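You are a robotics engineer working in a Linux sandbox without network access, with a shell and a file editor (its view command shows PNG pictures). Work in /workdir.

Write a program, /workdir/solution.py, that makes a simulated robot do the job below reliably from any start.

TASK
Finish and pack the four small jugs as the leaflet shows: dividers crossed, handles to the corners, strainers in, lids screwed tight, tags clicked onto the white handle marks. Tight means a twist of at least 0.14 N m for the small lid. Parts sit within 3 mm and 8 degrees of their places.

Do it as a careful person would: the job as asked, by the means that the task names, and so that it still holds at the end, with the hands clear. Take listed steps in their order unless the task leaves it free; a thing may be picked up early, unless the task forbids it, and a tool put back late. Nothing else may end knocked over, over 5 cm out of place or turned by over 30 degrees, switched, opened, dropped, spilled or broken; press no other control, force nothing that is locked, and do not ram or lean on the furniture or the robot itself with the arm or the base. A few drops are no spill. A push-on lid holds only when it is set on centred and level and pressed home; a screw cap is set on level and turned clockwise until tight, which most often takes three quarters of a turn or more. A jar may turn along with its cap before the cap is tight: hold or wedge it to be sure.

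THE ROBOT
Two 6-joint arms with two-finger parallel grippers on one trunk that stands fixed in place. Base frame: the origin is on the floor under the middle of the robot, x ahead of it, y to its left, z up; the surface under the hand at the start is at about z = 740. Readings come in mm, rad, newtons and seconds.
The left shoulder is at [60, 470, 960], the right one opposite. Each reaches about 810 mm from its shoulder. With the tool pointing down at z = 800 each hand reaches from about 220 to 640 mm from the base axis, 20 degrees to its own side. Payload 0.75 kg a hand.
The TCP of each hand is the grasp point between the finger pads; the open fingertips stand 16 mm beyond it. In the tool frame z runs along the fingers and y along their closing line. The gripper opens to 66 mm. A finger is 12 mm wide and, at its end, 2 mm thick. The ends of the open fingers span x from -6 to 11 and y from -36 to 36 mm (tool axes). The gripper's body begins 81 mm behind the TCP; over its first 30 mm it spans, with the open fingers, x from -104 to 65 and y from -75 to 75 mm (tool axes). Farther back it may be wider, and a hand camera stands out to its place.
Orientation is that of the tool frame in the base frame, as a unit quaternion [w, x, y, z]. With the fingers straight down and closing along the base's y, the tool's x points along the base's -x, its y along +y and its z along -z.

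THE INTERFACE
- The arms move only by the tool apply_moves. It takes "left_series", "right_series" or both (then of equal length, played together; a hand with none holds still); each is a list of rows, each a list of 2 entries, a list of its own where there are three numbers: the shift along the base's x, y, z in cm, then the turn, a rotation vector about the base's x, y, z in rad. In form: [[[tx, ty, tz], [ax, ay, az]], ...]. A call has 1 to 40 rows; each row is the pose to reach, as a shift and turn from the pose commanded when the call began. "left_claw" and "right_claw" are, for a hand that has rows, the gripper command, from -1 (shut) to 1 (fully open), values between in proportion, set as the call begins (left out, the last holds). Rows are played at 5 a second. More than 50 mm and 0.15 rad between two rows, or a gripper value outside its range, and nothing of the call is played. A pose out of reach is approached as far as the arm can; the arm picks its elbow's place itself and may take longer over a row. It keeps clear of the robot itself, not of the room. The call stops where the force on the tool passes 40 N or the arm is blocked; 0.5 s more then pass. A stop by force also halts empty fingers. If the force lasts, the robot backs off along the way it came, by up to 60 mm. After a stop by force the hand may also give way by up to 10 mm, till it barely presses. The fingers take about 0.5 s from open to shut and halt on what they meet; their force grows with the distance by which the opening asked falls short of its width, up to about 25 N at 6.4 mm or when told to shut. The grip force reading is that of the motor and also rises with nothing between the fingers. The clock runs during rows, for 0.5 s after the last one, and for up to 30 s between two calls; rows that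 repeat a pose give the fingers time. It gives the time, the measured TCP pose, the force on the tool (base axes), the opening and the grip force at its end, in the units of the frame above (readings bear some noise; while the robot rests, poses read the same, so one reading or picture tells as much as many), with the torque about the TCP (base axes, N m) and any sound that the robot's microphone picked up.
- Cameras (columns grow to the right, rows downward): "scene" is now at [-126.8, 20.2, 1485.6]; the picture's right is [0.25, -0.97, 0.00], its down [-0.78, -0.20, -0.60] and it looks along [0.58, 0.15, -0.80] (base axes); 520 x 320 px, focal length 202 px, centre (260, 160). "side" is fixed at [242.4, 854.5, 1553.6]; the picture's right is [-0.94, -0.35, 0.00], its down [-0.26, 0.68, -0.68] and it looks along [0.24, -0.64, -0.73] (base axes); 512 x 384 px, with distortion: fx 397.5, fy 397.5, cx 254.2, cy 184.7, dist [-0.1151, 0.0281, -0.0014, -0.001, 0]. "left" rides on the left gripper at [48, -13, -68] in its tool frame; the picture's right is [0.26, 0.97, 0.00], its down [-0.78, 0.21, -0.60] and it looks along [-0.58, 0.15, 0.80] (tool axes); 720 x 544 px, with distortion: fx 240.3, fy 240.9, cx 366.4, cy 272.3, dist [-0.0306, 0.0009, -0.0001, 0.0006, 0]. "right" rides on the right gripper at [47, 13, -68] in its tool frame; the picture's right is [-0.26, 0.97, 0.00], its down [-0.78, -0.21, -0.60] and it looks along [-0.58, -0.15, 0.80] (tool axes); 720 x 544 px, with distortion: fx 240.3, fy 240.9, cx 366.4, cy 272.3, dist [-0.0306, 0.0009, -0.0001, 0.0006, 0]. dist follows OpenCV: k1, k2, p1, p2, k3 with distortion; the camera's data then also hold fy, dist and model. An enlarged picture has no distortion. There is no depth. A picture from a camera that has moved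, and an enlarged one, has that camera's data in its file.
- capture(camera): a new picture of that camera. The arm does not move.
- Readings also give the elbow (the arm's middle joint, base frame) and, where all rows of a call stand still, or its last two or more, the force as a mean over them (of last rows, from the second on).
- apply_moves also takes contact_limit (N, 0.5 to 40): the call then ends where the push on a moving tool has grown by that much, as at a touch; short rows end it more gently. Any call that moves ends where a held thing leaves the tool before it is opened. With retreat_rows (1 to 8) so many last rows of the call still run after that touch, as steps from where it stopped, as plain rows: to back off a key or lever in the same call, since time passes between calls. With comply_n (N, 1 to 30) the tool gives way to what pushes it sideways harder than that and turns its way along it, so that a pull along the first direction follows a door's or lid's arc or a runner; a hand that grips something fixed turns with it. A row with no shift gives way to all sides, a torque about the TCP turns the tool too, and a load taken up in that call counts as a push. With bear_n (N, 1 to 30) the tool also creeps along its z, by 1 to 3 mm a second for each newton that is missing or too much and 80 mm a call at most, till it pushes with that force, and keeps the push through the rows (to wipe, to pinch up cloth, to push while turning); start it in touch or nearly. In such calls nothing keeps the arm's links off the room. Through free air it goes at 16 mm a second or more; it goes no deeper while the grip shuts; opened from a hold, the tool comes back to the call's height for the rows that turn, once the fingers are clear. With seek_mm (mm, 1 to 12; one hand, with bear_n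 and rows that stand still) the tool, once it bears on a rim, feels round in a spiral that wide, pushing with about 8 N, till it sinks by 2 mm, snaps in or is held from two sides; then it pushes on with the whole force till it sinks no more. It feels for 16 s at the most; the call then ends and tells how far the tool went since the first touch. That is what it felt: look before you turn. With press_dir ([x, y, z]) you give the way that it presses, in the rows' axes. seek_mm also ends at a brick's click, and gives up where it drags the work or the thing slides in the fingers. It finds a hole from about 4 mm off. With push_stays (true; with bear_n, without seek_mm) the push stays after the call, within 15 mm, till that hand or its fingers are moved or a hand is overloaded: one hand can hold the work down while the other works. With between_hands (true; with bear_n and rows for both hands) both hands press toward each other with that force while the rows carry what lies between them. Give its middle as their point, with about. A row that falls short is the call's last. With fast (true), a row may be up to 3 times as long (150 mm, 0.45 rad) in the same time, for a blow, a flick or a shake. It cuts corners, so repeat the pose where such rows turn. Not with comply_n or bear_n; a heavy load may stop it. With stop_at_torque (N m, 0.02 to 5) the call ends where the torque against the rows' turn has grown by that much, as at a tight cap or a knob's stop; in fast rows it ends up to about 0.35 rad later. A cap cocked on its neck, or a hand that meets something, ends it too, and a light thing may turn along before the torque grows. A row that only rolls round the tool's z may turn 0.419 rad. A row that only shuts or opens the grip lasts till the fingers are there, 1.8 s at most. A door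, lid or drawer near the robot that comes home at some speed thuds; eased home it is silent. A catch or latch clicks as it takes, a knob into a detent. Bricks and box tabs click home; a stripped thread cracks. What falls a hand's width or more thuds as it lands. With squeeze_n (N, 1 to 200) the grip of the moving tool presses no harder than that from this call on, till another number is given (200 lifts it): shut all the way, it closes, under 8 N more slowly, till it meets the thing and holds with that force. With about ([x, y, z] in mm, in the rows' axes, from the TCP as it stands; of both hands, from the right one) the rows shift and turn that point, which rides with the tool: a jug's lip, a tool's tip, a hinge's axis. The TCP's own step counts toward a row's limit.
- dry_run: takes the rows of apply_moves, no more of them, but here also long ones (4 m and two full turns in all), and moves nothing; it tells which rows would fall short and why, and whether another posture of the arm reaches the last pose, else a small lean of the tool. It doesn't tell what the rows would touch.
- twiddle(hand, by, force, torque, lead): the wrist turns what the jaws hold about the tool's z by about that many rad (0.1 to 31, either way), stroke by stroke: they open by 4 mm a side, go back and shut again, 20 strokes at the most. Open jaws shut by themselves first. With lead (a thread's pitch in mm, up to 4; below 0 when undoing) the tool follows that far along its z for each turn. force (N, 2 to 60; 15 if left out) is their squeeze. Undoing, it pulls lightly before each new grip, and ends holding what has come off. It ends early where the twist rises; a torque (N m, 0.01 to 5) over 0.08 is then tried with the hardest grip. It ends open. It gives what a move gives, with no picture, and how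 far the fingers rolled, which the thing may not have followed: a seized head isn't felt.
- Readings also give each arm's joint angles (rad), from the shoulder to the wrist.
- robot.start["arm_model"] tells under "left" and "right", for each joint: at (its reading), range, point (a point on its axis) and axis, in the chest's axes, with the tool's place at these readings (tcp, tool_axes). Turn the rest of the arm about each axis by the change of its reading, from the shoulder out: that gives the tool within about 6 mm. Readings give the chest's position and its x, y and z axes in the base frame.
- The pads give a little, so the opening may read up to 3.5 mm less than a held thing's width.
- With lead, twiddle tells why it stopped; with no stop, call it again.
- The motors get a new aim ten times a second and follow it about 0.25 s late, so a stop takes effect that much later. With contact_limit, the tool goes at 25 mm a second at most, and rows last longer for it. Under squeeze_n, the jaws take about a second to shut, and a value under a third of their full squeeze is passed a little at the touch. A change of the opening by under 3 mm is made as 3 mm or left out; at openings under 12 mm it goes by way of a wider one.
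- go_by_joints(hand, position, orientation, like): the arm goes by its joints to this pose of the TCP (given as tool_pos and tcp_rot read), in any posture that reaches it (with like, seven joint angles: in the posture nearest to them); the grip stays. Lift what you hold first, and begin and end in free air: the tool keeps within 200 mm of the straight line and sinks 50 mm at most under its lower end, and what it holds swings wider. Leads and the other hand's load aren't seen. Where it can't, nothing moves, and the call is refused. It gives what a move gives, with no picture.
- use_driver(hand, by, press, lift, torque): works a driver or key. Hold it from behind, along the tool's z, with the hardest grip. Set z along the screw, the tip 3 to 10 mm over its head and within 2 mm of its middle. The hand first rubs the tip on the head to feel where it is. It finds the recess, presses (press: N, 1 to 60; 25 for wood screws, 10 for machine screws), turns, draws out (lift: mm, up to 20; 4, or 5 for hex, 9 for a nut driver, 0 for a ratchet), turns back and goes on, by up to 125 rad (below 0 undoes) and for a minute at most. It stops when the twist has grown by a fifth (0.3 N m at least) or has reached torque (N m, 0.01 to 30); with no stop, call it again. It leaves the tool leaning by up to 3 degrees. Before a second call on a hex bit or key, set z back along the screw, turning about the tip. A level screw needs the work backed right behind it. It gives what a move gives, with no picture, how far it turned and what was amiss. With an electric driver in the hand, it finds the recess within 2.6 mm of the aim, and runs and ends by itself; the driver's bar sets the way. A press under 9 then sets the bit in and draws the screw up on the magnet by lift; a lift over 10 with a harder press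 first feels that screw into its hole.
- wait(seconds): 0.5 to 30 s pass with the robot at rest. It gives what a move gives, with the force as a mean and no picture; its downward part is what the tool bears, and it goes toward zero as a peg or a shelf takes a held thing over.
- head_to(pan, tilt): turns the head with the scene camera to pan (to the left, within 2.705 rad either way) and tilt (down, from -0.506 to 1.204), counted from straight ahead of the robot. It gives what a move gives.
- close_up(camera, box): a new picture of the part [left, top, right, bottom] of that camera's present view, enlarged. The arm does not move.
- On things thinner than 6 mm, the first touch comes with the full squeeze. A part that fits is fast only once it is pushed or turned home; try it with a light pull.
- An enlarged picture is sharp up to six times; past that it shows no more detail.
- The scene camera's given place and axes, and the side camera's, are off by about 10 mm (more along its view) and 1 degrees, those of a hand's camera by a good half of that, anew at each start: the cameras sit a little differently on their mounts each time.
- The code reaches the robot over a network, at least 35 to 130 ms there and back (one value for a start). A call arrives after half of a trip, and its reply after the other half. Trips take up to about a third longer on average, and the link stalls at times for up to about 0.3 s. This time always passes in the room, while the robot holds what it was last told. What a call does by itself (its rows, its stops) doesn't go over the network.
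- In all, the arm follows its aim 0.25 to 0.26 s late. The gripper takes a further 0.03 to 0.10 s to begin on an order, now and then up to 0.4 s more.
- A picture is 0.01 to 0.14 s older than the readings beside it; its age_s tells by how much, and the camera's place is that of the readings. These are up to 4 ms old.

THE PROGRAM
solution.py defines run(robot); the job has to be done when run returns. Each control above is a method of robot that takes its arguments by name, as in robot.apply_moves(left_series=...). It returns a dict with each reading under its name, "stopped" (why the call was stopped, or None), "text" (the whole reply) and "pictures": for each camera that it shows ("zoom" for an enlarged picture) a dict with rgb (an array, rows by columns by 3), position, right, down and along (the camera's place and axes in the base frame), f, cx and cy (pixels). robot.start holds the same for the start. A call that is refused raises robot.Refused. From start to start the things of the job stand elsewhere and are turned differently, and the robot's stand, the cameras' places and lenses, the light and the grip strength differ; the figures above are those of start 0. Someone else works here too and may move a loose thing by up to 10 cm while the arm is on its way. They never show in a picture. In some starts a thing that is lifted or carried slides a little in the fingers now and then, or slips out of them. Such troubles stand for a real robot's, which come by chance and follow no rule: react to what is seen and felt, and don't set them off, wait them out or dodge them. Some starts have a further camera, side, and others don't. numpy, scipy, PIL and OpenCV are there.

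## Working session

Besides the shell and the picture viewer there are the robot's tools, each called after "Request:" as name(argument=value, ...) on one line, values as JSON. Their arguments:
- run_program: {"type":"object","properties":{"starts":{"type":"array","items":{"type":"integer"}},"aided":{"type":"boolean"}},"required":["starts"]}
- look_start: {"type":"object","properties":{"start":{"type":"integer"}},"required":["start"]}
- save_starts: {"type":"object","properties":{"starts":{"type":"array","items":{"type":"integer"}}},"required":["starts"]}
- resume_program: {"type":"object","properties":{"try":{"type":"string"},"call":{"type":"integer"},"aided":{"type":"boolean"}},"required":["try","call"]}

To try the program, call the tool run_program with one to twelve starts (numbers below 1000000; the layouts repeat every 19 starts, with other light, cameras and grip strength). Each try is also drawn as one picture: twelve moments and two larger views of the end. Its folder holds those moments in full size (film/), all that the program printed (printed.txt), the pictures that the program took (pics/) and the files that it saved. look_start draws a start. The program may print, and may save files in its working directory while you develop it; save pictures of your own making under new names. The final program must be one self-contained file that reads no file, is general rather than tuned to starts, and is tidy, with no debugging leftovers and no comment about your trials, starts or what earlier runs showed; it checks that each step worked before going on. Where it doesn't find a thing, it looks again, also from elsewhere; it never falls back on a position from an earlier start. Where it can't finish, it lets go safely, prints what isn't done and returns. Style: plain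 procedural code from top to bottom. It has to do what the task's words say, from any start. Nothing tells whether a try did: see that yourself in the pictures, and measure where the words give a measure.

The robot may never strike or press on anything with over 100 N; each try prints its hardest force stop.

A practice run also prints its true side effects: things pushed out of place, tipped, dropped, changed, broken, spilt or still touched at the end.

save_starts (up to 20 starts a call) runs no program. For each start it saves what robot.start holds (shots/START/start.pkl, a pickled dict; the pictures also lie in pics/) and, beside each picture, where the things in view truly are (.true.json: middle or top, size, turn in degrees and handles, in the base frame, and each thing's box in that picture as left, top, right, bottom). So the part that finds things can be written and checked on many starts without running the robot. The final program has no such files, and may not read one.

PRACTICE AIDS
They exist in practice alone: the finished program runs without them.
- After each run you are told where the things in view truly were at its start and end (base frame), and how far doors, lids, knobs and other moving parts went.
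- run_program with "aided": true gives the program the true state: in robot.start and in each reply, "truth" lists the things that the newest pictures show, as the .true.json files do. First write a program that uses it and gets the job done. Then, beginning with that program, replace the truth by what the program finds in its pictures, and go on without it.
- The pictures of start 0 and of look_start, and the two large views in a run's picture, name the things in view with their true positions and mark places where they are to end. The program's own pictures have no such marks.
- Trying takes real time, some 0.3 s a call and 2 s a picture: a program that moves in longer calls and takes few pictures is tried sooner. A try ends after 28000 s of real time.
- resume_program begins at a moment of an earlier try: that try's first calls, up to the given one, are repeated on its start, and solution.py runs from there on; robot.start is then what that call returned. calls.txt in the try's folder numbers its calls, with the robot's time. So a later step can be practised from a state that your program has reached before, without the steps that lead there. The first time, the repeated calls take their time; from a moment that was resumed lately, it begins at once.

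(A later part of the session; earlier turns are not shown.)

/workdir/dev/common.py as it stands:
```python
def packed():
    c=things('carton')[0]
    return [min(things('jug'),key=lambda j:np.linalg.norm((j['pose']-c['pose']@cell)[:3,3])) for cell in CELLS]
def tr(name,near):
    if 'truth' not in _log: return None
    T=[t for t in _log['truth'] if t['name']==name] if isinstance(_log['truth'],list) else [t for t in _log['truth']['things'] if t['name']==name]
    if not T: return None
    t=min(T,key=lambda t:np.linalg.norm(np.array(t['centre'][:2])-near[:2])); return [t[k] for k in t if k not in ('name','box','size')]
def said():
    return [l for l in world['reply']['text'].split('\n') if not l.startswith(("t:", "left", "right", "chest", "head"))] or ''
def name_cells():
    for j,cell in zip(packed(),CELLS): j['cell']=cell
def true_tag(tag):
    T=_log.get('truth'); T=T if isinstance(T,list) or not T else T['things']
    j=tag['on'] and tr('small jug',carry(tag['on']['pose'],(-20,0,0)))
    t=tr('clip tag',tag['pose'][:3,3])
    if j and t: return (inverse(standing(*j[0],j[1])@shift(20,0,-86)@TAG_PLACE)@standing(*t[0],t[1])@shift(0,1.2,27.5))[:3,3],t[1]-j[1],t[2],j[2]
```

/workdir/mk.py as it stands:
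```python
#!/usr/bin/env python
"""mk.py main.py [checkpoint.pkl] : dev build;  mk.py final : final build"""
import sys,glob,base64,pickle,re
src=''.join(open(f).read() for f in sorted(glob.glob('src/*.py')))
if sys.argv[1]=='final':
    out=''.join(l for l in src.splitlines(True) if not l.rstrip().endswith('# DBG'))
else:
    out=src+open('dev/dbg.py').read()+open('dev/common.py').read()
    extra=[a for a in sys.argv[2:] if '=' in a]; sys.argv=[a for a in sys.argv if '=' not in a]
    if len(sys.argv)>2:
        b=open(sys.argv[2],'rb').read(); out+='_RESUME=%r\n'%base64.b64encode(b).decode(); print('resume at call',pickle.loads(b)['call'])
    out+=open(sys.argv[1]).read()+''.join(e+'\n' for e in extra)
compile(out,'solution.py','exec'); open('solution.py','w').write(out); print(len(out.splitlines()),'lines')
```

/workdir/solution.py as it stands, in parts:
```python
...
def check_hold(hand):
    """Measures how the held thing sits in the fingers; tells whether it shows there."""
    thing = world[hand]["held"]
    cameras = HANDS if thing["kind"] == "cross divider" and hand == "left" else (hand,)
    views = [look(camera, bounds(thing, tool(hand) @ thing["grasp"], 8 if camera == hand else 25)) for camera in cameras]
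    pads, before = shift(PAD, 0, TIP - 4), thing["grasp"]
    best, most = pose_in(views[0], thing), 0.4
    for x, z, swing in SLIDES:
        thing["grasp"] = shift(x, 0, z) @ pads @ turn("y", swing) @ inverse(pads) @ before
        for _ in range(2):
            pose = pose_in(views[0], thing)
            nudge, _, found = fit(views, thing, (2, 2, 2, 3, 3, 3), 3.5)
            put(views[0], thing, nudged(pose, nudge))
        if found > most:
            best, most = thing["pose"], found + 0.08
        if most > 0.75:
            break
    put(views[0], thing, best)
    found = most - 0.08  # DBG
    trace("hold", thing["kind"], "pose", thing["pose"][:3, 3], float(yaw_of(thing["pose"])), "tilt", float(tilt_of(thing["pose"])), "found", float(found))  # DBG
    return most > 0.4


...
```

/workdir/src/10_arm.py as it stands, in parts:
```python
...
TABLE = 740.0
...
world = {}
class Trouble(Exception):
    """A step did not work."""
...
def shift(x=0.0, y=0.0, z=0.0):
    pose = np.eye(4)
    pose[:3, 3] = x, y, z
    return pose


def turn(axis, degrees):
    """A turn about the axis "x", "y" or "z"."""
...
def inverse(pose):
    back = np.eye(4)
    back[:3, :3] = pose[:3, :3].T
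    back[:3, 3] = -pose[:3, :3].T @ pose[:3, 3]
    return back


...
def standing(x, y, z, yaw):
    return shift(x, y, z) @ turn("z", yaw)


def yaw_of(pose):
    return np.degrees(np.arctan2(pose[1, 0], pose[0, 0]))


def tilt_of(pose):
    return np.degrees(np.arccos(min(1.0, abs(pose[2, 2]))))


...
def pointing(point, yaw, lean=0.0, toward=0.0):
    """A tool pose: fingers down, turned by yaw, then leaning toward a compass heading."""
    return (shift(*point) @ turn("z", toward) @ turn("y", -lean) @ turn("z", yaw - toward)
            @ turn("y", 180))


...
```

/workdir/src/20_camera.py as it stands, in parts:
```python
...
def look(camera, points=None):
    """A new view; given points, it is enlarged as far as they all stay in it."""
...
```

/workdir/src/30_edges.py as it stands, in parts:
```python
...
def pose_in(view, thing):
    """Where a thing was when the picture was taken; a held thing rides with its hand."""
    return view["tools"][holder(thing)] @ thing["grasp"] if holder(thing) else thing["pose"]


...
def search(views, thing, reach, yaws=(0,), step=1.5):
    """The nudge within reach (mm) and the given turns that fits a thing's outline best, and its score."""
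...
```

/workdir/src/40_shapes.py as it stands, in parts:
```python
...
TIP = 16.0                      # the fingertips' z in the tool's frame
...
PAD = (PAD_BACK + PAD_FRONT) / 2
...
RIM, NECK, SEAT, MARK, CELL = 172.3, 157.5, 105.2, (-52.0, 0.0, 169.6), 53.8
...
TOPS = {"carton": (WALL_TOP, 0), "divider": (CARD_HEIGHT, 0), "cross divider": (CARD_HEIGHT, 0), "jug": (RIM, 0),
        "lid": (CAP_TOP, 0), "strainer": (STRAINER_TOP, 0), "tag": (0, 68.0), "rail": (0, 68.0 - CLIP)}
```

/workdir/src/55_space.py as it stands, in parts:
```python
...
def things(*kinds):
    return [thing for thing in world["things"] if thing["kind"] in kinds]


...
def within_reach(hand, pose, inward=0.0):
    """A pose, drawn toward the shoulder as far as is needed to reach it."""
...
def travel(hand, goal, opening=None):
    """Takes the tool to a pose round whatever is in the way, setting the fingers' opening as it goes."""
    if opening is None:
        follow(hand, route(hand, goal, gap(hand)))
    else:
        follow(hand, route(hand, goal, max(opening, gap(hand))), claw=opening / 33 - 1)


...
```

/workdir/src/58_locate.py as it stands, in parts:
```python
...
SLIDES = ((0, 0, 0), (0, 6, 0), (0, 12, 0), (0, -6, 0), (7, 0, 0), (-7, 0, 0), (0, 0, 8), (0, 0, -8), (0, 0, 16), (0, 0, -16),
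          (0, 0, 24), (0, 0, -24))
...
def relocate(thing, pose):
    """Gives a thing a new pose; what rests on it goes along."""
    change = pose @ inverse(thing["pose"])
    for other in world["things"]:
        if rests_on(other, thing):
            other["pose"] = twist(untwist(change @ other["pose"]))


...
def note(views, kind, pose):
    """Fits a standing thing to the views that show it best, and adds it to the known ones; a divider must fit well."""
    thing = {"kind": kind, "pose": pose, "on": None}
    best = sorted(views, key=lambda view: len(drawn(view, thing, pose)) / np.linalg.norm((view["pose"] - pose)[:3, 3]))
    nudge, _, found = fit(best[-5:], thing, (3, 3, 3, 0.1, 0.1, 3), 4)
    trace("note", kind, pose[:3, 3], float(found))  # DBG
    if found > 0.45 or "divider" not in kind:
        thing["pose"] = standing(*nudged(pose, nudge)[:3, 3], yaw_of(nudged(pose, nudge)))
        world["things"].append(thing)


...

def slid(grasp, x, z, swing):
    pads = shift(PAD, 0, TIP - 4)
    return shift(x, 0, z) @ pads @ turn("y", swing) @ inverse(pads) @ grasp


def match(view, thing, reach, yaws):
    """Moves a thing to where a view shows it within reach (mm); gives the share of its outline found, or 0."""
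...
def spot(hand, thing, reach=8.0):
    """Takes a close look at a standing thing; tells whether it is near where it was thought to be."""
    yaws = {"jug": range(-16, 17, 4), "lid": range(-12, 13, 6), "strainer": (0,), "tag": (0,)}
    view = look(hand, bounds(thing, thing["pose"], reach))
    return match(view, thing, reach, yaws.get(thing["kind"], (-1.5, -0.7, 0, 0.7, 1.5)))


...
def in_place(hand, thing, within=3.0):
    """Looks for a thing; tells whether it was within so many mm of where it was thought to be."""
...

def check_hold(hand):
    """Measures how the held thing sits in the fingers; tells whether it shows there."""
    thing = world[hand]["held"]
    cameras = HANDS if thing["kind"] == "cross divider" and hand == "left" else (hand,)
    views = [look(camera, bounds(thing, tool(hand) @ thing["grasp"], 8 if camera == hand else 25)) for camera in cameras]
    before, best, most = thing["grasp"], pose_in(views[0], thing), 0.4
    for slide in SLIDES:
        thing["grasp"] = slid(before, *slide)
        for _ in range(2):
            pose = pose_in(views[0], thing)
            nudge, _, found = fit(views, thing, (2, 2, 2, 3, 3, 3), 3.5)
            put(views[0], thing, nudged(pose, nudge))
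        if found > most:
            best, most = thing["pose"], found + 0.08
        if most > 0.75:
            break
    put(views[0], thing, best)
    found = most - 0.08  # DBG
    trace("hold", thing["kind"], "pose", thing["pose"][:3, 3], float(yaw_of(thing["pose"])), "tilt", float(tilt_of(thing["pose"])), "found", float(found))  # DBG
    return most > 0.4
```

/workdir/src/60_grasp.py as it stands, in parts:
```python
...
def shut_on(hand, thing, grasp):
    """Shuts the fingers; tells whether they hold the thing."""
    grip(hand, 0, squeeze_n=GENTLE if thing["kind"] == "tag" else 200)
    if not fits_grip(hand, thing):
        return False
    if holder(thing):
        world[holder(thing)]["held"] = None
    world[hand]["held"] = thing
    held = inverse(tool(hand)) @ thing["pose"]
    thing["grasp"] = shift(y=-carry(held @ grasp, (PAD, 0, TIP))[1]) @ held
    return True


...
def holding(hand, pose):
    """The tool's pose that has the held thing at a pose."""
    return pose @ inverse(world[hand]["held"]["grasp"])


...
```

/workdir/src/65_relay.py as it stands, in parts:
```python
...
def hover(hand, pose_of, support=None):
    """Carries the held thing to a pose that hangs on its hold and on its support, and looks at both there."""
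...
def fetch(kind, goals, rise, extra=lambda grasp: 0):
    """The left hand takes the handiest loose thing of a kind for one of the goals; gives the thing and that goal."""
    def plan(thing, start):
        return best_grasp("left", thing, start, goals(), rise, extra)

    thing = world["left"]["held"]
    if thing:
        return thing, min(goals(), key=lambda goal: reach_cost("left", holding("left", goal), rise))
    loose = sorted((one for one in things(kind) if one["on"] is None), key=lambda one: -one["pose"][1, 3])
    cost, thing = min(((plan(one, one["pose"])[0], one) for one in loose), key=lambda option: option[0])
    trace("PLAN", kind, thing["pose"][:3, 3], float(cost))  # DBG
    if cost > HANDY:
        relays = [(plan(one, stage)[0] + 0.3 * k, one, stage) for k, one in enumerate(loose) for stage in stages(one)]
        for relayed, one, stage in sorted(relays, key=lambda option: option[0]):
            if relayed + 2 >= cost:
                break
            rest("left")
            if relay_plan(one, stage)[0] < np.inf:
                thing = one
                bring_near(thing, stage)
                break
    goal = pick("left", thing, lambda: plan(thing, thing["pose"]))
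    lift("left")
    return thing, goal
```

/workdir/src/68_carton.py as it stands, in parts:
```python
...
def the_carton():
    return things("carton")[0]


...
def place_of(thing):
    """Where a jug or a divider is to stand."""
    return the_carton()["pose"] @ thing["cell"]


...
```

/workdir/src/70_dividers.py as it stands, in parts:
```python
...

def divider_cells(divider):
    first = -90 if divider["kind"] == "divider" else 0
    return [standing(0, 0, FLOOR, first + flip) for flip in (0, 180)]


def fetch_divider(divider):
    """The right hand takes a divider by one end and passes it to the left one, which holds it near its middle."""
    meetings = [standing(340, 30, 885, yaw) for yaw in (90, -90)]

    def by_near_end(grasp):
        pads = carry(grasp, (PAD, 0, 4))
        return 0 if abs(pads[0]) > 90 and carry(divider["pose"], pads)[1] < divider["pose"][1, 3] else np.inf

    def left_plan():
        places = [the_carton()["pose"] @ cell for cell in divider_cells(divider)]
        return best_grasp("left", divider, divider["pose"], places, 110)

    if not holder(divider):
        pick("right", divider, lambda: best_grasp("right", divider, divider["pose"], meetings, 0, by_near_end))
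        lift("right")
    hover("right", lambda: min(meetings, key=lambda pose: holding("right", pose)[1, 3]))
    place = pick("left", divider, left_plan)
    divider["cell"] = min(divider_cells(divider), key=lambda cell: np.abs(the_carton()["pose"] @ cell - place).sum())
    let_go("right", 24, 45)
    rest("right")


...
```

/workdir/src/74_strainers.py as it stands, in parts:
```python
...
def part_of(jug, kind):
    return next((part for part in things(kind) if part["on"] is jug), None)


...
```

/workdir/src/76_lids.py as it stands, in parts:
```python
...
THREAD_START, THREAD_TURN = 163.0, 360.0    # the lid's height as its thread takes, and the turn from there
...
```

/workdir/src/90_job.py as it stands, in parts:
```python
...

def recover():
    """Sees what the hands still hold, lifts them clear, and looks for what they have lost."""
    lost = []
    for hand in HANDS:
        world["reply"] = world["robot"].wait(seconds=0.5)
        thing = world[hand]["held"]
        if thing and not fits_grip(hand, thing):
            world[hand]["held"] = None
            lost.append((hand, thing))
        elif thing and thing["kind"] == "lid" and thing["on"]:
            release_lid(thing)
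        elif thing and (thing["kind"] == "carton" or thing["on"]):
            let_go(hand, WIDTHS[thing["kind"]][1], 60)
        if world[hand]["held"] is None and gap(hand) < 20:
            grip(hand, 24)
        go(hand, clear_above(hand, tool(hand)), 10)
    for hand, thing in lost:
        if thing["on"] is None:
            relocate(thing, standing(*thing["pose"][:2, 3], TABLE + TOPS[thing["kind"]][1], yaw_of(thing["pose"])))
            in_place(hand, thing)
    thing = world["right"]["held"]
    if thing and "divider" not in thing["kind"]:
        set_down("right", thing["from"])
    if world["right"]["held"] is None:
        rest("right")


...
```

```bash
cd /workdir && cat src/20_camera.py src/50_calibrate.py; grep -n "view \|match\|hold\|TROUBLE" runs/061_start50/log.txt | sed -n 20,50p | cut -c1-190
```

```text
# ---------------------------------------------------------------- pictures

def given_pose(picture):
    """The camera's pose as the robot tells it: x to the right, y down, z along the view."""
    pose = shift(*picture["position"])
    axes = np.c_[picture["right"], picture["down"], picture["along"]]
    pose[:3, :3] = Rotation.from_matrix(axes).as_matrix()
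    return pose


def project(view, points, pose=None):
    """Pixels of points in the base frame; nan for those behind or far beside the camera."""
    seen = carry(inverse(view["pose"] if pose is None else pose), points)
    flat = seen[..., :2] / np.maximum(seen[..., 2:], 1e-6)
    square = np.minimum((flat ** 2).sum(-1, keepdims=True), 10.0)
    k1, k2, p1, p2, _ = view["dist"]
    bent = (flat * (1 + k1 * square + k2 * square ** 2 + 2 * flat @ [[p2], [p1]]) + square * [p2, p1])
    return np.where(square < 6, bent * view["focus"] + view["centre"], np.nan)


def sight(view, pixels):
    """Directions of pixels in the camera's own axes."""
    flat = (np.asarray(pixels, float).reshape(-1, 2) - view["centre"]) / view["focus"]
    flat = cv2.undistortPoints(flat[:, None], np.eye(3), view["dist"])[:, 0]
    return unit(np.c_[flat, np.ones(len(flat))])


def at_height(view, pixels, z):
    """The points at a height that the pixels show."""
    rays = sight(view, pixels) @ view["pose"][:3, :3].T
    eye = view["pose"][:3, 3]
    return eye + rays * (z - eye[2]) / np.minimum(rays[:, 2:], -1e-3)


def lens_of(picture):
    return {"focus": np.array([picture["f"], picture.get("fy", picture["f"])]),
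            "centre": np.array([picture["cx"], picture["cy"]]) - 0.5,
            "dist": np.array(picture.get("dist", np.zeros(5)), float),
            "size": np.array(picture["rgb"].shape[1::-1])}


def view_of(camera, picture):
    """A picture with the true pose of its camera."""
    view = dict(lens_of(picture), camera=camera, rgb=picture["rgb"])
    view["tools"] = {hand: tool(hand) for hand in HANDS}
    view["gaps"] = {hand: gap(hand) for hand in HANDS}
    if camera in HANDS:
        arm = world[camera]
        view["joints"] = joints_for(camera, arm["given offset"] @ given_pose(picture) @ inverse(arm["given mount"]))
        view["tools"][camera] = chain(camera, view["joints"] + arm["zero"])[2]
        view["pose"] = view["tools"][camera] @ arm["mount"]
    else:
        view["pose"] = given_pose(picture) @ world.get("head error", np.eye(4))
    view["given"] = given_pose(picture)  # DBG
    keep(view)  # DBG
    return view


def look(camera, points=None):
    """A new view; given points, it is enlarged as far as they all stay in it."""
    if points is not None:
        lens = world[camera]["lens"]
        pixels = np.clip(np.nan_to_num(project(lens, points, tool(camera) @ world[camera]["mount"])), 0, lens["size"])
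        half = lens["size"] / 2 * max(0.25, (np.ptp(pixels, axis=0) / lens["size"]).max())
        if half[0] < 0.4 * lens["size"][0]:
            middle = np.clip((pixels.min(0) + pixels.max(0)) / 2, half, lens["size"] - half)
            corners = [int(value) for value in np.r_[middle - half, middle + half]]
            return view_of(camera, world["robot"].close_up(camera=camera, box=corners)["pictures"]["zoom"])
    return view_of(camera, world["robot"].capture(camera=camera)["pictures"][camera])


# ---------------------------------------------------------------- calibration of the arms

def spots(view):
    """Distinct spots of a hand camera's picture, away from the dark fingers."""
    dark = (cv2.blur(view["rgb"], (5, 5)).max(2) < 60).astype(np.uint8)
    dark = cv2.dilate(cv2.morphologyEx(dark, cv2.MORPH_OPEN, np.ones((7, 7))), np.ones((13, 13)))
    grey = cv2.cvtColor(view["rgb"], cv2.COLOR_RGB2GRAY)
    finder = cv2.SIFT_create(1200, contrastThreshold=0.015, enable_precise_upscale=True)
    points, marks = finder.detectAndCompute(grey, 1 - dark)
    return (sight(view, [point.pt for point in points]), np.array([point.size for point in points]),
            np.sqrt(marks / marks.sum(1, keepdims=True)))


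def matched_rays(views):
    """Pairs of rays that show the same spot in two views, with the views' numbers and a weight."""
    found = [spots(view) for view in views]
    pairs = []
    for (i, (rays_a, size_a, marks_a)), (j, (rays_b, size_b, marks_b)) in itertools.combinations(enumerate(found), 2):
        unlike = 1 - marks_a @ marks_b.T
        best, two = unlike.argmin(1), np.partition(unlike, 1, axis=1)
        good = two[:, 0] < 0.6 * two[:, 1]
        if views[i]["camera"] == views[j]["camera"]:
            good &= np.linalg.norm(rays_a - rays_b[best], axis=1) > 0.015
        if good.sum() < 12:
            continue
        a, b = rays_a[good], rays_b[best[good]]
        agree = cv2.findEssentialMat(a[:, :2] / a[:, 2:], b[:, :2] / b[:, 2:], np.eye(3), cv2.RANSAC, 0.99, 0.005)[1]
        if agree is not None and agree.sum() >= 12:
            size = np.maximum(size_a[good], size_b[best[good]])
            pairs.append((i, j, *(x[agree[:, 0] > 0] for x in (a, b, 1 / np.maximum(1, size / 5)))))
    return pairs


def adjust_arms(views, known):
    """Finds each joint's zero and each hand camera's mount, so that matched rays meet.

    known: for each hand, the information matrix of its mount.
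    """
    pairs = matched_rays(views)
    spread = np.r_[np.tile([1.5, 1.5, 1.5, 3, 1.5, 2, 6, 6, 6, 0.6, 0.6, 0.6], 2), np.full(6 * len(views), 0.06)]
    prior, errors = np.diag(spread ** -2.0), np.zeros(len(spread))
    prior[6:12, 6:12] += known["left"]
    prior[18:24, 18:24] += known["right"]
    for blur in np.maximum(0.08 * 0.7 ** np.arange(22), 0.0025):
        poses, slopes = [], []
        for k, view in enumerate(views):
            hand = view["camera"]
            own, jitter = 12 * HANDS.index(hand), 24 + 6 * k
            joints = view["joints"] + np.radians(errors[own:own + 6] + errors[jitter:jitter + 6])
            held = chain(hand, joints)[2]
            pose = held @ twist(errors[own + 6:own + 12]) @ world[hand]["mount"]
            slope = np.zeros((6, len(errors)))
            slope[:, own:own + 6] = slope[:, jitter:jitter + 6] = np.radians(jacobian(hand, joints, pose[:3, 3]))
            slope[:3, own + 6:own + 9] = held[:3, :3]
            slope[:3, own + 9:own + 12] = np.radians(np.cross(held[:3, :3].T, pose[:3, 3] - held[:3, 3]).T)
            slope[3:, own + 9:own + 12] = np.radians(held[:3, :3])
            poses.append(pose)
            slopes.append(slope)
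        normal, pull, fitting = prior.copy(), prior @ errors, 0
        for i, j, a, b, trust in pairs:
            a, b = a @ poses[i][:3, :3].T, b @ poses[j][:3, :3].T
            base = poses[j][:3, 3] - poses[i][:3, 3]
            across, by_a, by_b = np.cross(a, b), np.cross(base, a), np.cross(b, base)
            scale = np.sqrt((by_a ** 2 + by_b ** 2).sum(1)) / trust
            miss = across @ base / scale
            across -= np.outer(across @ base, base) / (base @ base)
            slope = np.c_[-across, np.cross(a, by_b), across, np.cross(b, by_a)] / scale[:, None]
            weight = 0.3 / (blur * (1 + (miss / blur) ** 2)) ** 2
            both = np.r_[slopes[i], slopes[j]]
            normal += both.T @ (slope.T * weight @ slope) @ both
            pull += both.T @ (slope.T @ (weight * miss))
            fitting += np.sum(np.abs(miss) < blur)
        errors -= np.linalg.solve(normal, pull)
    trace("arms", fitting, sum(len(p[2]) for p in pairs), errors[:24], errors[24:].std())  # DBG
    world["cov"] = np.linalg.inv(normal)[:24, :24]  # DBG
    return errors[:24].reshape(2, 12), fitting


# ---------------------------------------------------------------- calibration

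# Places of the tool (x, y, z, yaw, lean, toward) from which the hand cameras see the table from many sides.
SURVEY = {"left": ((380, 40, 1015, -32, 18, -139), (372, 0, 1000, -26, 25, -98), (420, 200, 1000, 40, 20, 0),
                   (550, 165, 985, 14, 12, -22), (540, 227, 992, -93, 19, 53), (384, 208, 1047, -81, 28, 8),
                   (460, 450, 1000, -22, 24, -90), (524, 495, 1000, -33, 23, -53), (420, 540, 1060, 5, 5, 0)),
          "right": ((331, -132, 944, 41, 6, -22), (411, -73, 941, 79, 11, 13), (506, -135, 922, 8, 29, 121),
                    (521, -153, 905, 72, 17, -38), (510, -284, 1012, 61, 27, 55), (390, -172, 1028, -2, 18, -43))}
REST = {"left": pointing((260, 520, 1080), 0), "right": pointing((250, -440, 1020), 0)}


def adjust_mount(hand, views):
    """Sets a hand camera's mount so that the fingers are where its pictures show them."""
    fingers, arm = {"kind": "fingers", "pose": np.eye(4)}, world[hand]
    for reach, step in ((18, 1.5), (1.5, 0.5)):
        own = [dict(view, pose=arm["mount"]) for view in views]
        grid = np.arange(-reach, reach + 0.1, step)
        shifts = np.array(list(itertools.product(grid, grid, grid)))
        total = sum(scores(view, fingers, np.eye(4), shifts, 1.6 * step) for view in own)
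        arm["mount"] = shift(*-shifts[total.argmax()]) @ arm["mount"]
    nudge, information, found = fit([dict(view, pose=arm["mount"]) for view in views], fingers, (3, 3, 3, 0.5, 0.5, 0.5), 1.5)
    if found < 0.4:
        raise Trouble("the %s camera does not show its fingers" % hand)
    arm["mount"] = inverse(twist(nudge)) @ arm["mount"]
    return information / len(views)


def calibrate():
    """Measures how the joints' readings and the hand cameras' mounts are off."""
    views, known = [], {}
    for hand in HANDS:
        follow(hand, arc(hand, tool(hand), REST[hand]))
    for hand in HANDS:
        for k, place in enumerate(SURVEY[hand]):
            follow(hand, arc(hand, tool(hand), pointing(place[:3], *place[3:])), claw=-0.1 if k % 3 == 1 else 1.0)
            views.append(look(hand))
        follow(hand, arc(hand, tool(hand), REST[hand]), claw=1.0)
        views.append(look(hand))
        known[hand] = adjust_mount(hand, [view for view in views if view["camera"] == hand])
    errors, fitting = adjust_arms(views, known)
    if fitting < 200:
        raise Trouble("the hand cameras show too little to measure the arms")
    for hand, error in zip(HANDS, errors):
        world[hand]["zero"] = np.radians(error[:6])
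        world[hand]["mount"] = twist(error[6:]) @ world[hand]["mount"]
        trace("mount", hand, between(world[hand]["given mount"], world[hand]["mount"]))  # DBG
    for view in views:
        hand = view["camera"]
        view["tools"][hand] = chain(hand, view["joints"] + world[hand]["zero"])[2]
        view["pose"] = view["tools"][hand] @ world[hand]["mount"]
    return views
100:98.9 view 19 left
102:98.9 match carton [506.21 207.76 739.75] 1.81 0.13 by [ 0.23 -0.1  -0.3  -0.12  0.05  0.01] found 0.99 0.99
116:112.5 view 20 left
118:112.5 match carton [469.13 228.91 739.96] 1.70 0.15 by [-0.51  0.17  0.21 -0.13  0.08  0.02] found 1.00 1.00
125:116.8 view 21 right
127:116.8 match divider [ 527.26 -120.09  740.14] -92.66 0.03 by [ 0.46  0.37  0.06 -0.01  0.03 -0.27] found 0.97 0.97
129:118.4 view 22 right
133:118.4 match divider [ 526.97 -119.72  739.99] -92.41 0.02 by [-0.29  0.38 -0.15  0.01  0.02  0.25] found 0.90 0.90
147:130.9 view 23 right
172:130.9 hold divider pose [340.43  34.83 871.75] -92.64 tilt 2.57 found 0.65
177:139.2 view 24 left
185:139.2 match divider [341.18  34.74 874.15] -92.75 2.52 by [0. 0. 0. 0. 0. 0.] found 0.00 0.29
186:139.2 TROUBLE the divider is not in the hand
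191:145.3 view 25 right
212:145.3 hold divider pose [342.55  -0.32 857.63] -89.94 tilt 13.47 found 0.68
216:148.3 view 26 left
224:148.3 match divider [340.05  -7.7  853.22] -89.82 14.43 by [-2.22 -7.1  -4.51 -0.89  1.25 -0.24] found 0.50 0.43
226:150.2 view 27 left
234:150.2 match divider [339.89  -7.78 853.29] -89.82 14.41 by [0. 0. 0. 0. 0. 0.] found 0.00 0.34
235:150.2 TROUBLE the divider is not in the hand
240:165.6 view 28 right
243:165.6 hold divider pose [336.26  21.16 882.38] -91.37 tilt 0.67 found 0.89
247:167.7 view 29 left
255:167.7 match divider [334.72  20.15 881.76] -91.66 0.89 by [-1.46 -0.95 -0.64 -0.05  1.05 -0.3 ] found 0.55 0.56
257:169.7 view 30 left
265:169.7 match divider [334.91  20.36 881.7 ] -91.66 0.89 by [0. 0. 0. 0. 0. 0.] found 0.00 0.35
266:169.7 TROUBLE the divider is not in the hand
279:177.9 view 31 right
304:177.9 hold divider pose [527.93 -93.3  823.78] -84.82 tilt 25.86 found 0.45
```

```bash
cd /workdir && cp /tmp/src_bak_061/58_locate.py src/58_locate.py && python - <<'E'
p='src/58_locate.py'; s=open(p).read()
s=s.replace('''def check_hold(hand):''','''def slid(grasp, x, z, swing):
    pads = shift(PAD, 0, TIP - 4)
    return shift(x, 0, z) @ pads @ turn("y", swing) @ inverse(pads) @ grasp


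def check_hold(hand):''')
s=s.replace('''    pads, before = shift(PAD, 0, TIP - 4), thing["grasp"]
    best, most = pose_in(views[0], thing), 0.4
    for x, z, swing in SLIDES:
        thing["grasp"] = shift(x, 0, z) @ pads @ turn("y", swing) @ inverse(pads) @ before
''','''    before, best, most = thing["grasp"], pose_in(views[0], thing), 0.4
    for slide in SLIDES:
        thing["grasp"] = slid(before, *slide)
''')
open(p,'w').write(s)

p='src/70_dividers.py'; s=open(p).read()
s=s.replace('''def divider_cells(divider):''','''MEETINGS = [standing(340, 30, 885, yaw) for yaw in (90, -90)]
FACING = pointing((250, 120, 1045), -30)        # from here the left camera sees the face of a divider that is held out


def divider_cells(divider):''')
s=s.replace('''def fetch_divider(divider):
    """The right hand takes a divider by one end and passes it to the left one, which holds it near its middle."""
    meetings = [standing(340, 30, 885, yaw) for yaw in (90, -90)]

''','''def hold_out(divider):
    """The right hand holds a divider out level; the left camera measures how far it has swung down in the fingers."""
    def fitting(grasp):
        divider["grasp"] = grasp
        return search([view], divider, 10, step=2.0)[1]

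    meeting = min(MEETINGS, key=lambda pose: holding("right", pose)[1, 3])
    for _ in range(3):
        travel("right", within_reach("right", holding("right", meeting)))
        travel("left", FACING)
        view = look("left")
        divider["grasp"] = max([slid(divider["grasp"], 0, 0, swing) for swing in range(-60, 61, 2)], key=fitting)
        if not match(view, divider, 10, (-1.5, 0, 1.5)):
            raise Trouble("the divider is not in the hand")
        if tilt_of(divider["pose"]) < 5:
            return


def fetch_divider(divider):
    """The right hand takes a divider by one end and passes it to the left one, which holds it near its middle."""
''')
s=s.replace('''divider["pose"], meetings, 0, by_near_end''','''divider["pose"], MEETINGS, 0, by_near_end''')
s=s.replace('''    hover("right", lambda: min(meetings, key=lambda pose: holding("right", pose)[1, 3]))
''','''    hold_out(divider)
''')
open(p,'w').write(s)

p='src/60_grasp.py'; s=open(p).read()
s=s.replace('''    world[hand]["held"] = thing
    held = inverse''','''    world[hand]["held"], thing["lost by"] = thing, None
    held = inverse''')
open(p,'w').write(s)

p='src/65_relay.py'; s=open(p).read()
s=s.replace('''    """The left hand takes the handiest loose thing of a kind for one of the goals; gives the thing and that goal."""''','''    """The left hand takes the handiest loose thing of a kind, or one that has slipped, for one of the goals; gives it and that goal."""''')
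s=s.replace('''key=lambda one: -one["pose"][1, 3])
    cost, thing''','''key=lambda one: -one["pose"][1, 3])
    loose = [one for one in loose if one["lost by"]] or loose
    cost, thing''')
open(p,'w').write(s)

p='src/58_locate.py'; s=open(p).read()
s=s.replace('''thing = {"kind": kind, "pose": pose, "on": None}''','''thing = {"kind": kind, "pose": pose, "on": None, "lost by": None}''')
open(p,'w').write(s)

p='src/90_job.py'; s=open(p).read()
s=s.replace('''def recover():
    """Sees what the hands still hold, lifts them clear, and looks for what they have lost."""
    lost = []
''','''def find_lost(thing):
    """Looks for a thing that has slipped out of a hand: on a place of the job, if one is below it, or else on the table.

    A lid that has dropped into a jug counts as loose, since it has to be set on anew.
    """
    kind, hand, place, yaw = thing["kind"], thing["lost by"], thing["pose"][:2, 3], yaw_of(thing["pose"])
    if kind in ("lid", "strainer"):
        seats = [(jug, jug["pose"] @ shift(z=THREAD_START if kind == "lid" else SEAT))
                 for jug in things("jug") if jug["on"] and part_of(jug, kind) is None]
    else:
        seats = [(the_carton(), place_of(thing))] if "cell" in thing else []
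    for support, seat in seats:
        if np.linalg.norm(seat[:2, 3] - place) < 35:
            relocate(thing, standing(*seat[:3, 3], yaw))
            if spot(hand, thing, 14) > 0.55:
                thing["on"] = None if kind == "lid" else support
                return
    relocate(thing, standing(*place, TABLE + TOPS[kind][1], yaw))
    in_place(hand, thing)


def recover():
    """Sees what the hands still hold, lifts them clear, and looks for what they have lost."""
''')
s=s.replace('''            world[hand]["held"] = None
            lost.append((hand, thing))
''','''            world[hand]["held"], thing["lost by"] = None, hand
''')
s=s.replace('''    for hand, thing in lost:
        if thing["on"] is None:
            relocate(thing, standing(*thing["pose"][:2, 3], TABLE + TOPS[thing["kind"]][1], yaw_of(thing["pose"])))
            in_place(hand, thing)
''','''    for thing in world["things"]:
        if thing["lost by"] and thing["on"] is None:
            find_lost(thing)
''')
open(p,'w').write(s)
E
cat dev/full.py; sed -n 70,120p dev/dbg.py; grep -n "TROUBLE\|checkpoint s1[2-4]\|left the\|slip" runs/061_start48/log.txt | cut -c1-330 | head; grep -n "checkpoint" runs/061_start50/log.txt
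```

```text
import traceback as _tb
def report():
    """true state, where the aid gives it"""
    T=_log.get('truth')
    if T: trace('TRUTH',*[(t['name'][-5:],t['centre'],t['yaw'],t['tilt']) for t in (T if isinstance(T,list) else T['things'])])
def run(robot):
    d=begin(robot); to_do=steps(); first=world.get('step',_FIRST if d else 0)
    if d and 'step' not in world and first>=9:
        name_cells()
    for t in world['things']: t.setdefault('from',t['pose'])
    for j in things('jug'):
        if 'cell' in j: j['cell']=min(CELLS,key=lambda c:np.abs(c-j['cell']).sum())
    try:
        for k,(name,*step) in enumerate(to_do):
            if k<first or k in _SKIP: continue
            if k>=_LAST: break
            trace('STEP',k,name,'real %d'%(_time.time()-_log['t0']),'cpu %d'%_time.process_time(),'MB %d'%(__import__('resource').getrusage(0).ru_maxrss/1024))
            attempt(*step); world['step']=k+1; checkpoint('s%02d'%(k+1))
        print('done',int(world['reply']['t']))
    except (Trouble,robot.Refused) as t:
        print('STOPPED at',k,name,t); trace('STOPPED',_tb.format_exc())
    except Exception:
        print('CRASH at',k,name,_tb.format_exc()[-600:]); trace('CRASH',_tb.format_exc()); return
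    leave(); trace('END','real %d'%(_time.time()-_log['t0']),'cpu %d'%_time.process_time(),'MB %d'%(__import__('resource').getrusage(0).ru_maxrss/1024))
import os as _os
_FIRST,_LAST,_SKIP=13,99,()
921:618.3 checkpoint s12 call 375
1026:694.2 checkpoint s13 call 420
1053:719.5 play left 37 {} at [519.77 178.71 973.76] lag [-0.08 -1.39 -5.15  1.88  0.85 -0.11] F [0.6, -0.7, 0.9] M [-0.03, 0.15, 0.03] gap 0.00 25.00 ['stopped in row 37 (left hand): the held thing left the tool; the commanded pose is now the measured one']
1054:719.5 TROUBLE the left arm was stopped: stopped in row 37 (left hand): the held thing left the tool; the commanded pose is now the measured one
1128:748.6 TROUBLE a lid is not to be found
1216:801.7 TROUBLE the left arm was stopped: stopped in row 5 (left hand): the force on the tool passed its limit at 40 N (the readings are from after the stop); the commanded pose is now the measured one
91:63.6 checkpoint s01 call 36
120:112.5 checkpoint s02 call 49
269:    attempt(*step); world['step']=k+1; checkpoint('s%02d'%(k+1))
```

```bash
cd /workdir && sed -i "s/for t in world\['things'\]: t.setdefault('from',t\['pose'\])/for t in world['things']: t.setdefault('from',t['pose']); t.setdefault('lost by',None)/" dev/full.py && python mk.py dev/full.py runs/061_start50/cp_s02.pkl '_LAST=4' '_LIMIT=9000'
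```

```text
resume at call 49
2407 lines
```

Request:
resume_program(try="061_start50", call=49, aided=true)

```text
start 50: the program ran to its end; ended at 308 s after 143 calls; force stops 0; side effects: none; picture: runs/062_start50/film.png
truly, at the start (base frame, mm): 
truly, at the end (base frame, mm): display carton middle [443.0, 266.0, 790.0], turned -100.0 degrees; card divider middle [444.0, 266.0, 789.0], turned -101.0 degrees; card divider middle [444.0, 267.0, 789.0], turned 170.0 degrees; small jug middle [308.0, 452.0, 826.0], turned 13.0 degrees; tea strainer middle [399.0, 13.0, 767.0], turned -91.0 degrees; small jug middle [376.0, 567.0, 826.0], turned 0.0 degrees; tea strainer middle [411.0, -68.0, 767.0], turned -88.0 degrees; small jug middle [532.0, 426.0, 826.0], turned 1.0 degrees; tea strainer middle [397.0, -134.0, 767.0], turned -90.0 degrees; small jug middle [622.0, 581.0, 826.0], turned -16.0 degrees; tea strainer middle [408.0, -194.0, 767.0], turned -96.0 degrees; small lid middle [311.0, 36.0, 756.0], turned 38.0 degrees; clip tag middle [460.0, -10.0, 780.0], turned -90.0 degrees; small lid middle [311.0, -52.0, 756.0], turned 32.0 degrees; clip tag middle [460.0, -68.0, 780.0], turned -90.0 degrees; small lid middle [312.0, -141.0, 756.0], turned 43.0 degrees
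done 302
```

```bash
cd /workdir; grep -n "view \|match div\|match cross\|hold\|TROUBLE\|OFF" runs/062_start50/log.txt | cut -c1-170 | head -60; grep -c search runs/062_start50/log.txt
```

```text
5:116.7 view 21 right
7:116.7 match divider [ 527.05 -119.81  740.08] -92.38 0.03 by [ 0.25  0.66 -0.   -0.01  0.03  0.01] found 0.97 0.97
9:118.2 view 22 right
11:118.2 match divider [ 526.79 -119.99  740.05] -92.39 0.02 by [-0.27 -0.18 -0.03  0.    0.02 -0.  ] found 0.95 0.95
27:133.7 view 23 left
90:133.7 match divider [338.46 -12.29 849.7 ] -89.53 27.53 by [-2.13  0.64 -1.05  0.52 -0.7   0.79] found 0.96 0.96
95:140.1 view 24 left
158:140.1 match divider [344.26  26.89 879.7 ] -90.96 1.14 by [-1.73  0.91 -0.8   0.13 -1.    0.19] found 0.95 0.95
162:145.7 view 25 left
166:145.7 match divider [350.41  23.87 879.94] -91.68 0.82 by [ 5.56 -3.47 -0.11 -0.29  0.72 -0.73] found 0.79 0.79
168:147.4 view 26 left
172:147.4 match divider [349.31  23.24 878.82] -91.68 1.65 by [-1.1  -0.71 -1.15 -0.64  1.21 -0.05] found 0.77 0.74
189:165.2 view 27 left
192:165.2 hold divider pose [470.86 221.84 874.75] -87.74 tilt 6.37 found 0.89
193:165.2 view 28 left
202:165.2 view 29 left
204:165.2 view 30 left
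209:168.1 view 31 left
212:168.1 hold divider pose [446.45 249.37 876.08] -98.98 tilt 4.36 found 0.89
213:168.1 view 32 left
231:176.4 view 33 left
245:182.1 view 34 left
261:191.1 view 35 left
264:191.1 hold divider pose [453.03 266.46 750.3 ] -101.14 tilt 2.19 found 0.85
268:196.0 view 36 left
273:196.0 view 37 left
277:196.0 match divider [451.53 269.56 744.02] -100.86 0.03 by [-4.22 -2.79  0.15  0.    0.02  0.75] found 0.93 0.93
278:196.0 OFF divider [-0.26 -0.31  0.15] -0.15
284:200.6 view 38 right
286:200.6 match cross divider [664.54 -79.79 739.44] -91.39 0.08 by [-0.25 -0.64 -0.19 -0.08  0.02 -0.16] found 1.00 1.00
288:202.2 view 39 right
290:202.2 match cross divider [664.44 -79.78 739.4 ] -91.39 0.10 by [-0.1   0.02 -0.04 -0.1   0.01  0.  ] found 1.00 1.00
308:219.0 view 40 left
371:219.0 match cross divider [343.71  32.69 890.75] -89.95 0.82 by [ 0.71  0.67  0.12 -0.63  0.49 -0.37] found 0.98 0.98
375:224.6 view 41 left
379:224.6 match cross divider [342.98  33.   892.71] -89.65 1.72 by [-0.68  0.99  1.13  1.58 -0.44  0.36] found 0.83 0.83
381:226.1 view 42 left
385:226.1 match cross divider [342.66  32.65 892.72] -89.66 1.73 by [-0.36 -0.3  -0.15  0.29  0.38 -0.  ] found 0.83 0.83
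406:251.9 view 43 left
407:251.9 view 44 right
410:251.9 hold cross divider pose [457.21 264.67 873.88] 169.44 tilt 4.19 found 0.79
411:251.9 view 45 left
427:259.3 view 46 left
437:263.1 view 47 left
453:272.2 view 48 left
454:272.2 view 49 right
457:272.2 hold cross divider pose [445.07 268.18 744.41] 169.70 tilt 0.36 found 0.86
463:281.5 view 50 left
466:281.5 view 51 left
470:281.5 match cross divider [444.69 268.88 744.28] 169.18 0.01 by [-0.37  2.59  0.45 -0.   -0.01 -0.55] found 0.93 0.93
471:281.5 OFF cross divider [ 0.97 -2.39  0.45] -0.06
475:283.5 view 52 left
477:283.5 match cross divider [444.75 268.97 744.38] 169.19 0.01 by [ 0.07  0.09  0.1  -0.    0.    0.  ] found 1.00 1.00
479:285.1 view 53 left
481:285.1 match cross divider [444.16 268.58 744.34] 169.16 0.02 by [-0.59 -0.38 -0.04 -0.01  0.01 -0.03] found 1.00 1.00
493:293.1 view 54 left
494:293.1 view 55 right
497:293.1 hold cross divider pose [442.3  268.57 756.31] 169.11 tilt 0.91 found 0.94
509:302.5 view 56 left
512:302.5 view 57 left
193
```

```bash
cd /workdir && python mk.py dev/full.py runs/061_start48/cp_s13.pkl '_LAST=15' '_LIMIT=9000'
```

```text
resume at call 420
2407 lines
```

Request:
resume_program(try="061_start48", call=420, aided=true)

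```text
start 48: the program ran to its end; ended at 800 s after 70 calls; force stops 0; side effects: none; picture: runs/063_start48/film.png
truly, at the start (base frame, mm): 
truly, at the end (base frame, mm): display carton middle [397.0, 237.0, 790.0], turned -100.0 degrees; card divider middle [396.0, 237.0, 789.0], turned -102.0 degrees; card divider middle [395.0, 236.0, 789.0], turned -9.0 degrees; small jug middle [317.0, 181.0, 830.0], turned 35.0 degrees; tea strainer middle [340.0, 51.0, 800.0], turned 5.0 degrees; small jug middle [476.0, 291.0, 830.0], turned -145.0 degrees; tea strainer middle [459.0, 277.0, 876.0], turned 171.0 degrees; small jug middle [390.0, 36.0, 808.0], turned 106.0 degrees; tea strainer middle [333.0, 192.0, 876.0], turned -138.0 degrees; small jug middle [341.0, 314.0, 830.0], turned -55.0 degrees; tea strainer middle [352.0, 297.0, 876.0], turned 87.0 degrees; small lid middle [301.0, 50.0, 780.0], turned -166.0 degrees; clip tag middle [460.0, -14.0, 780.0], turned -90.0 degrees; small lid middle [311.0, -52.0, 756.0], turned 32.0 degrees; clip tag middle [460.0, -68.0, 780.0], turned -90.0 degrees; small lid middle [312.0, -141.0, 756.0], turned 43.0 degrees
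Trouble: the left arm was stopped: stopped in row 32 (left hand): the held thing left the tool; the commanded pose is now the measured one
Trouble: a jug is not where it was put
Trouble: a jug is not where it was put
STOPPED at 13 lid 1 three tries have failed
Trouble: the lid is not in the hand
```

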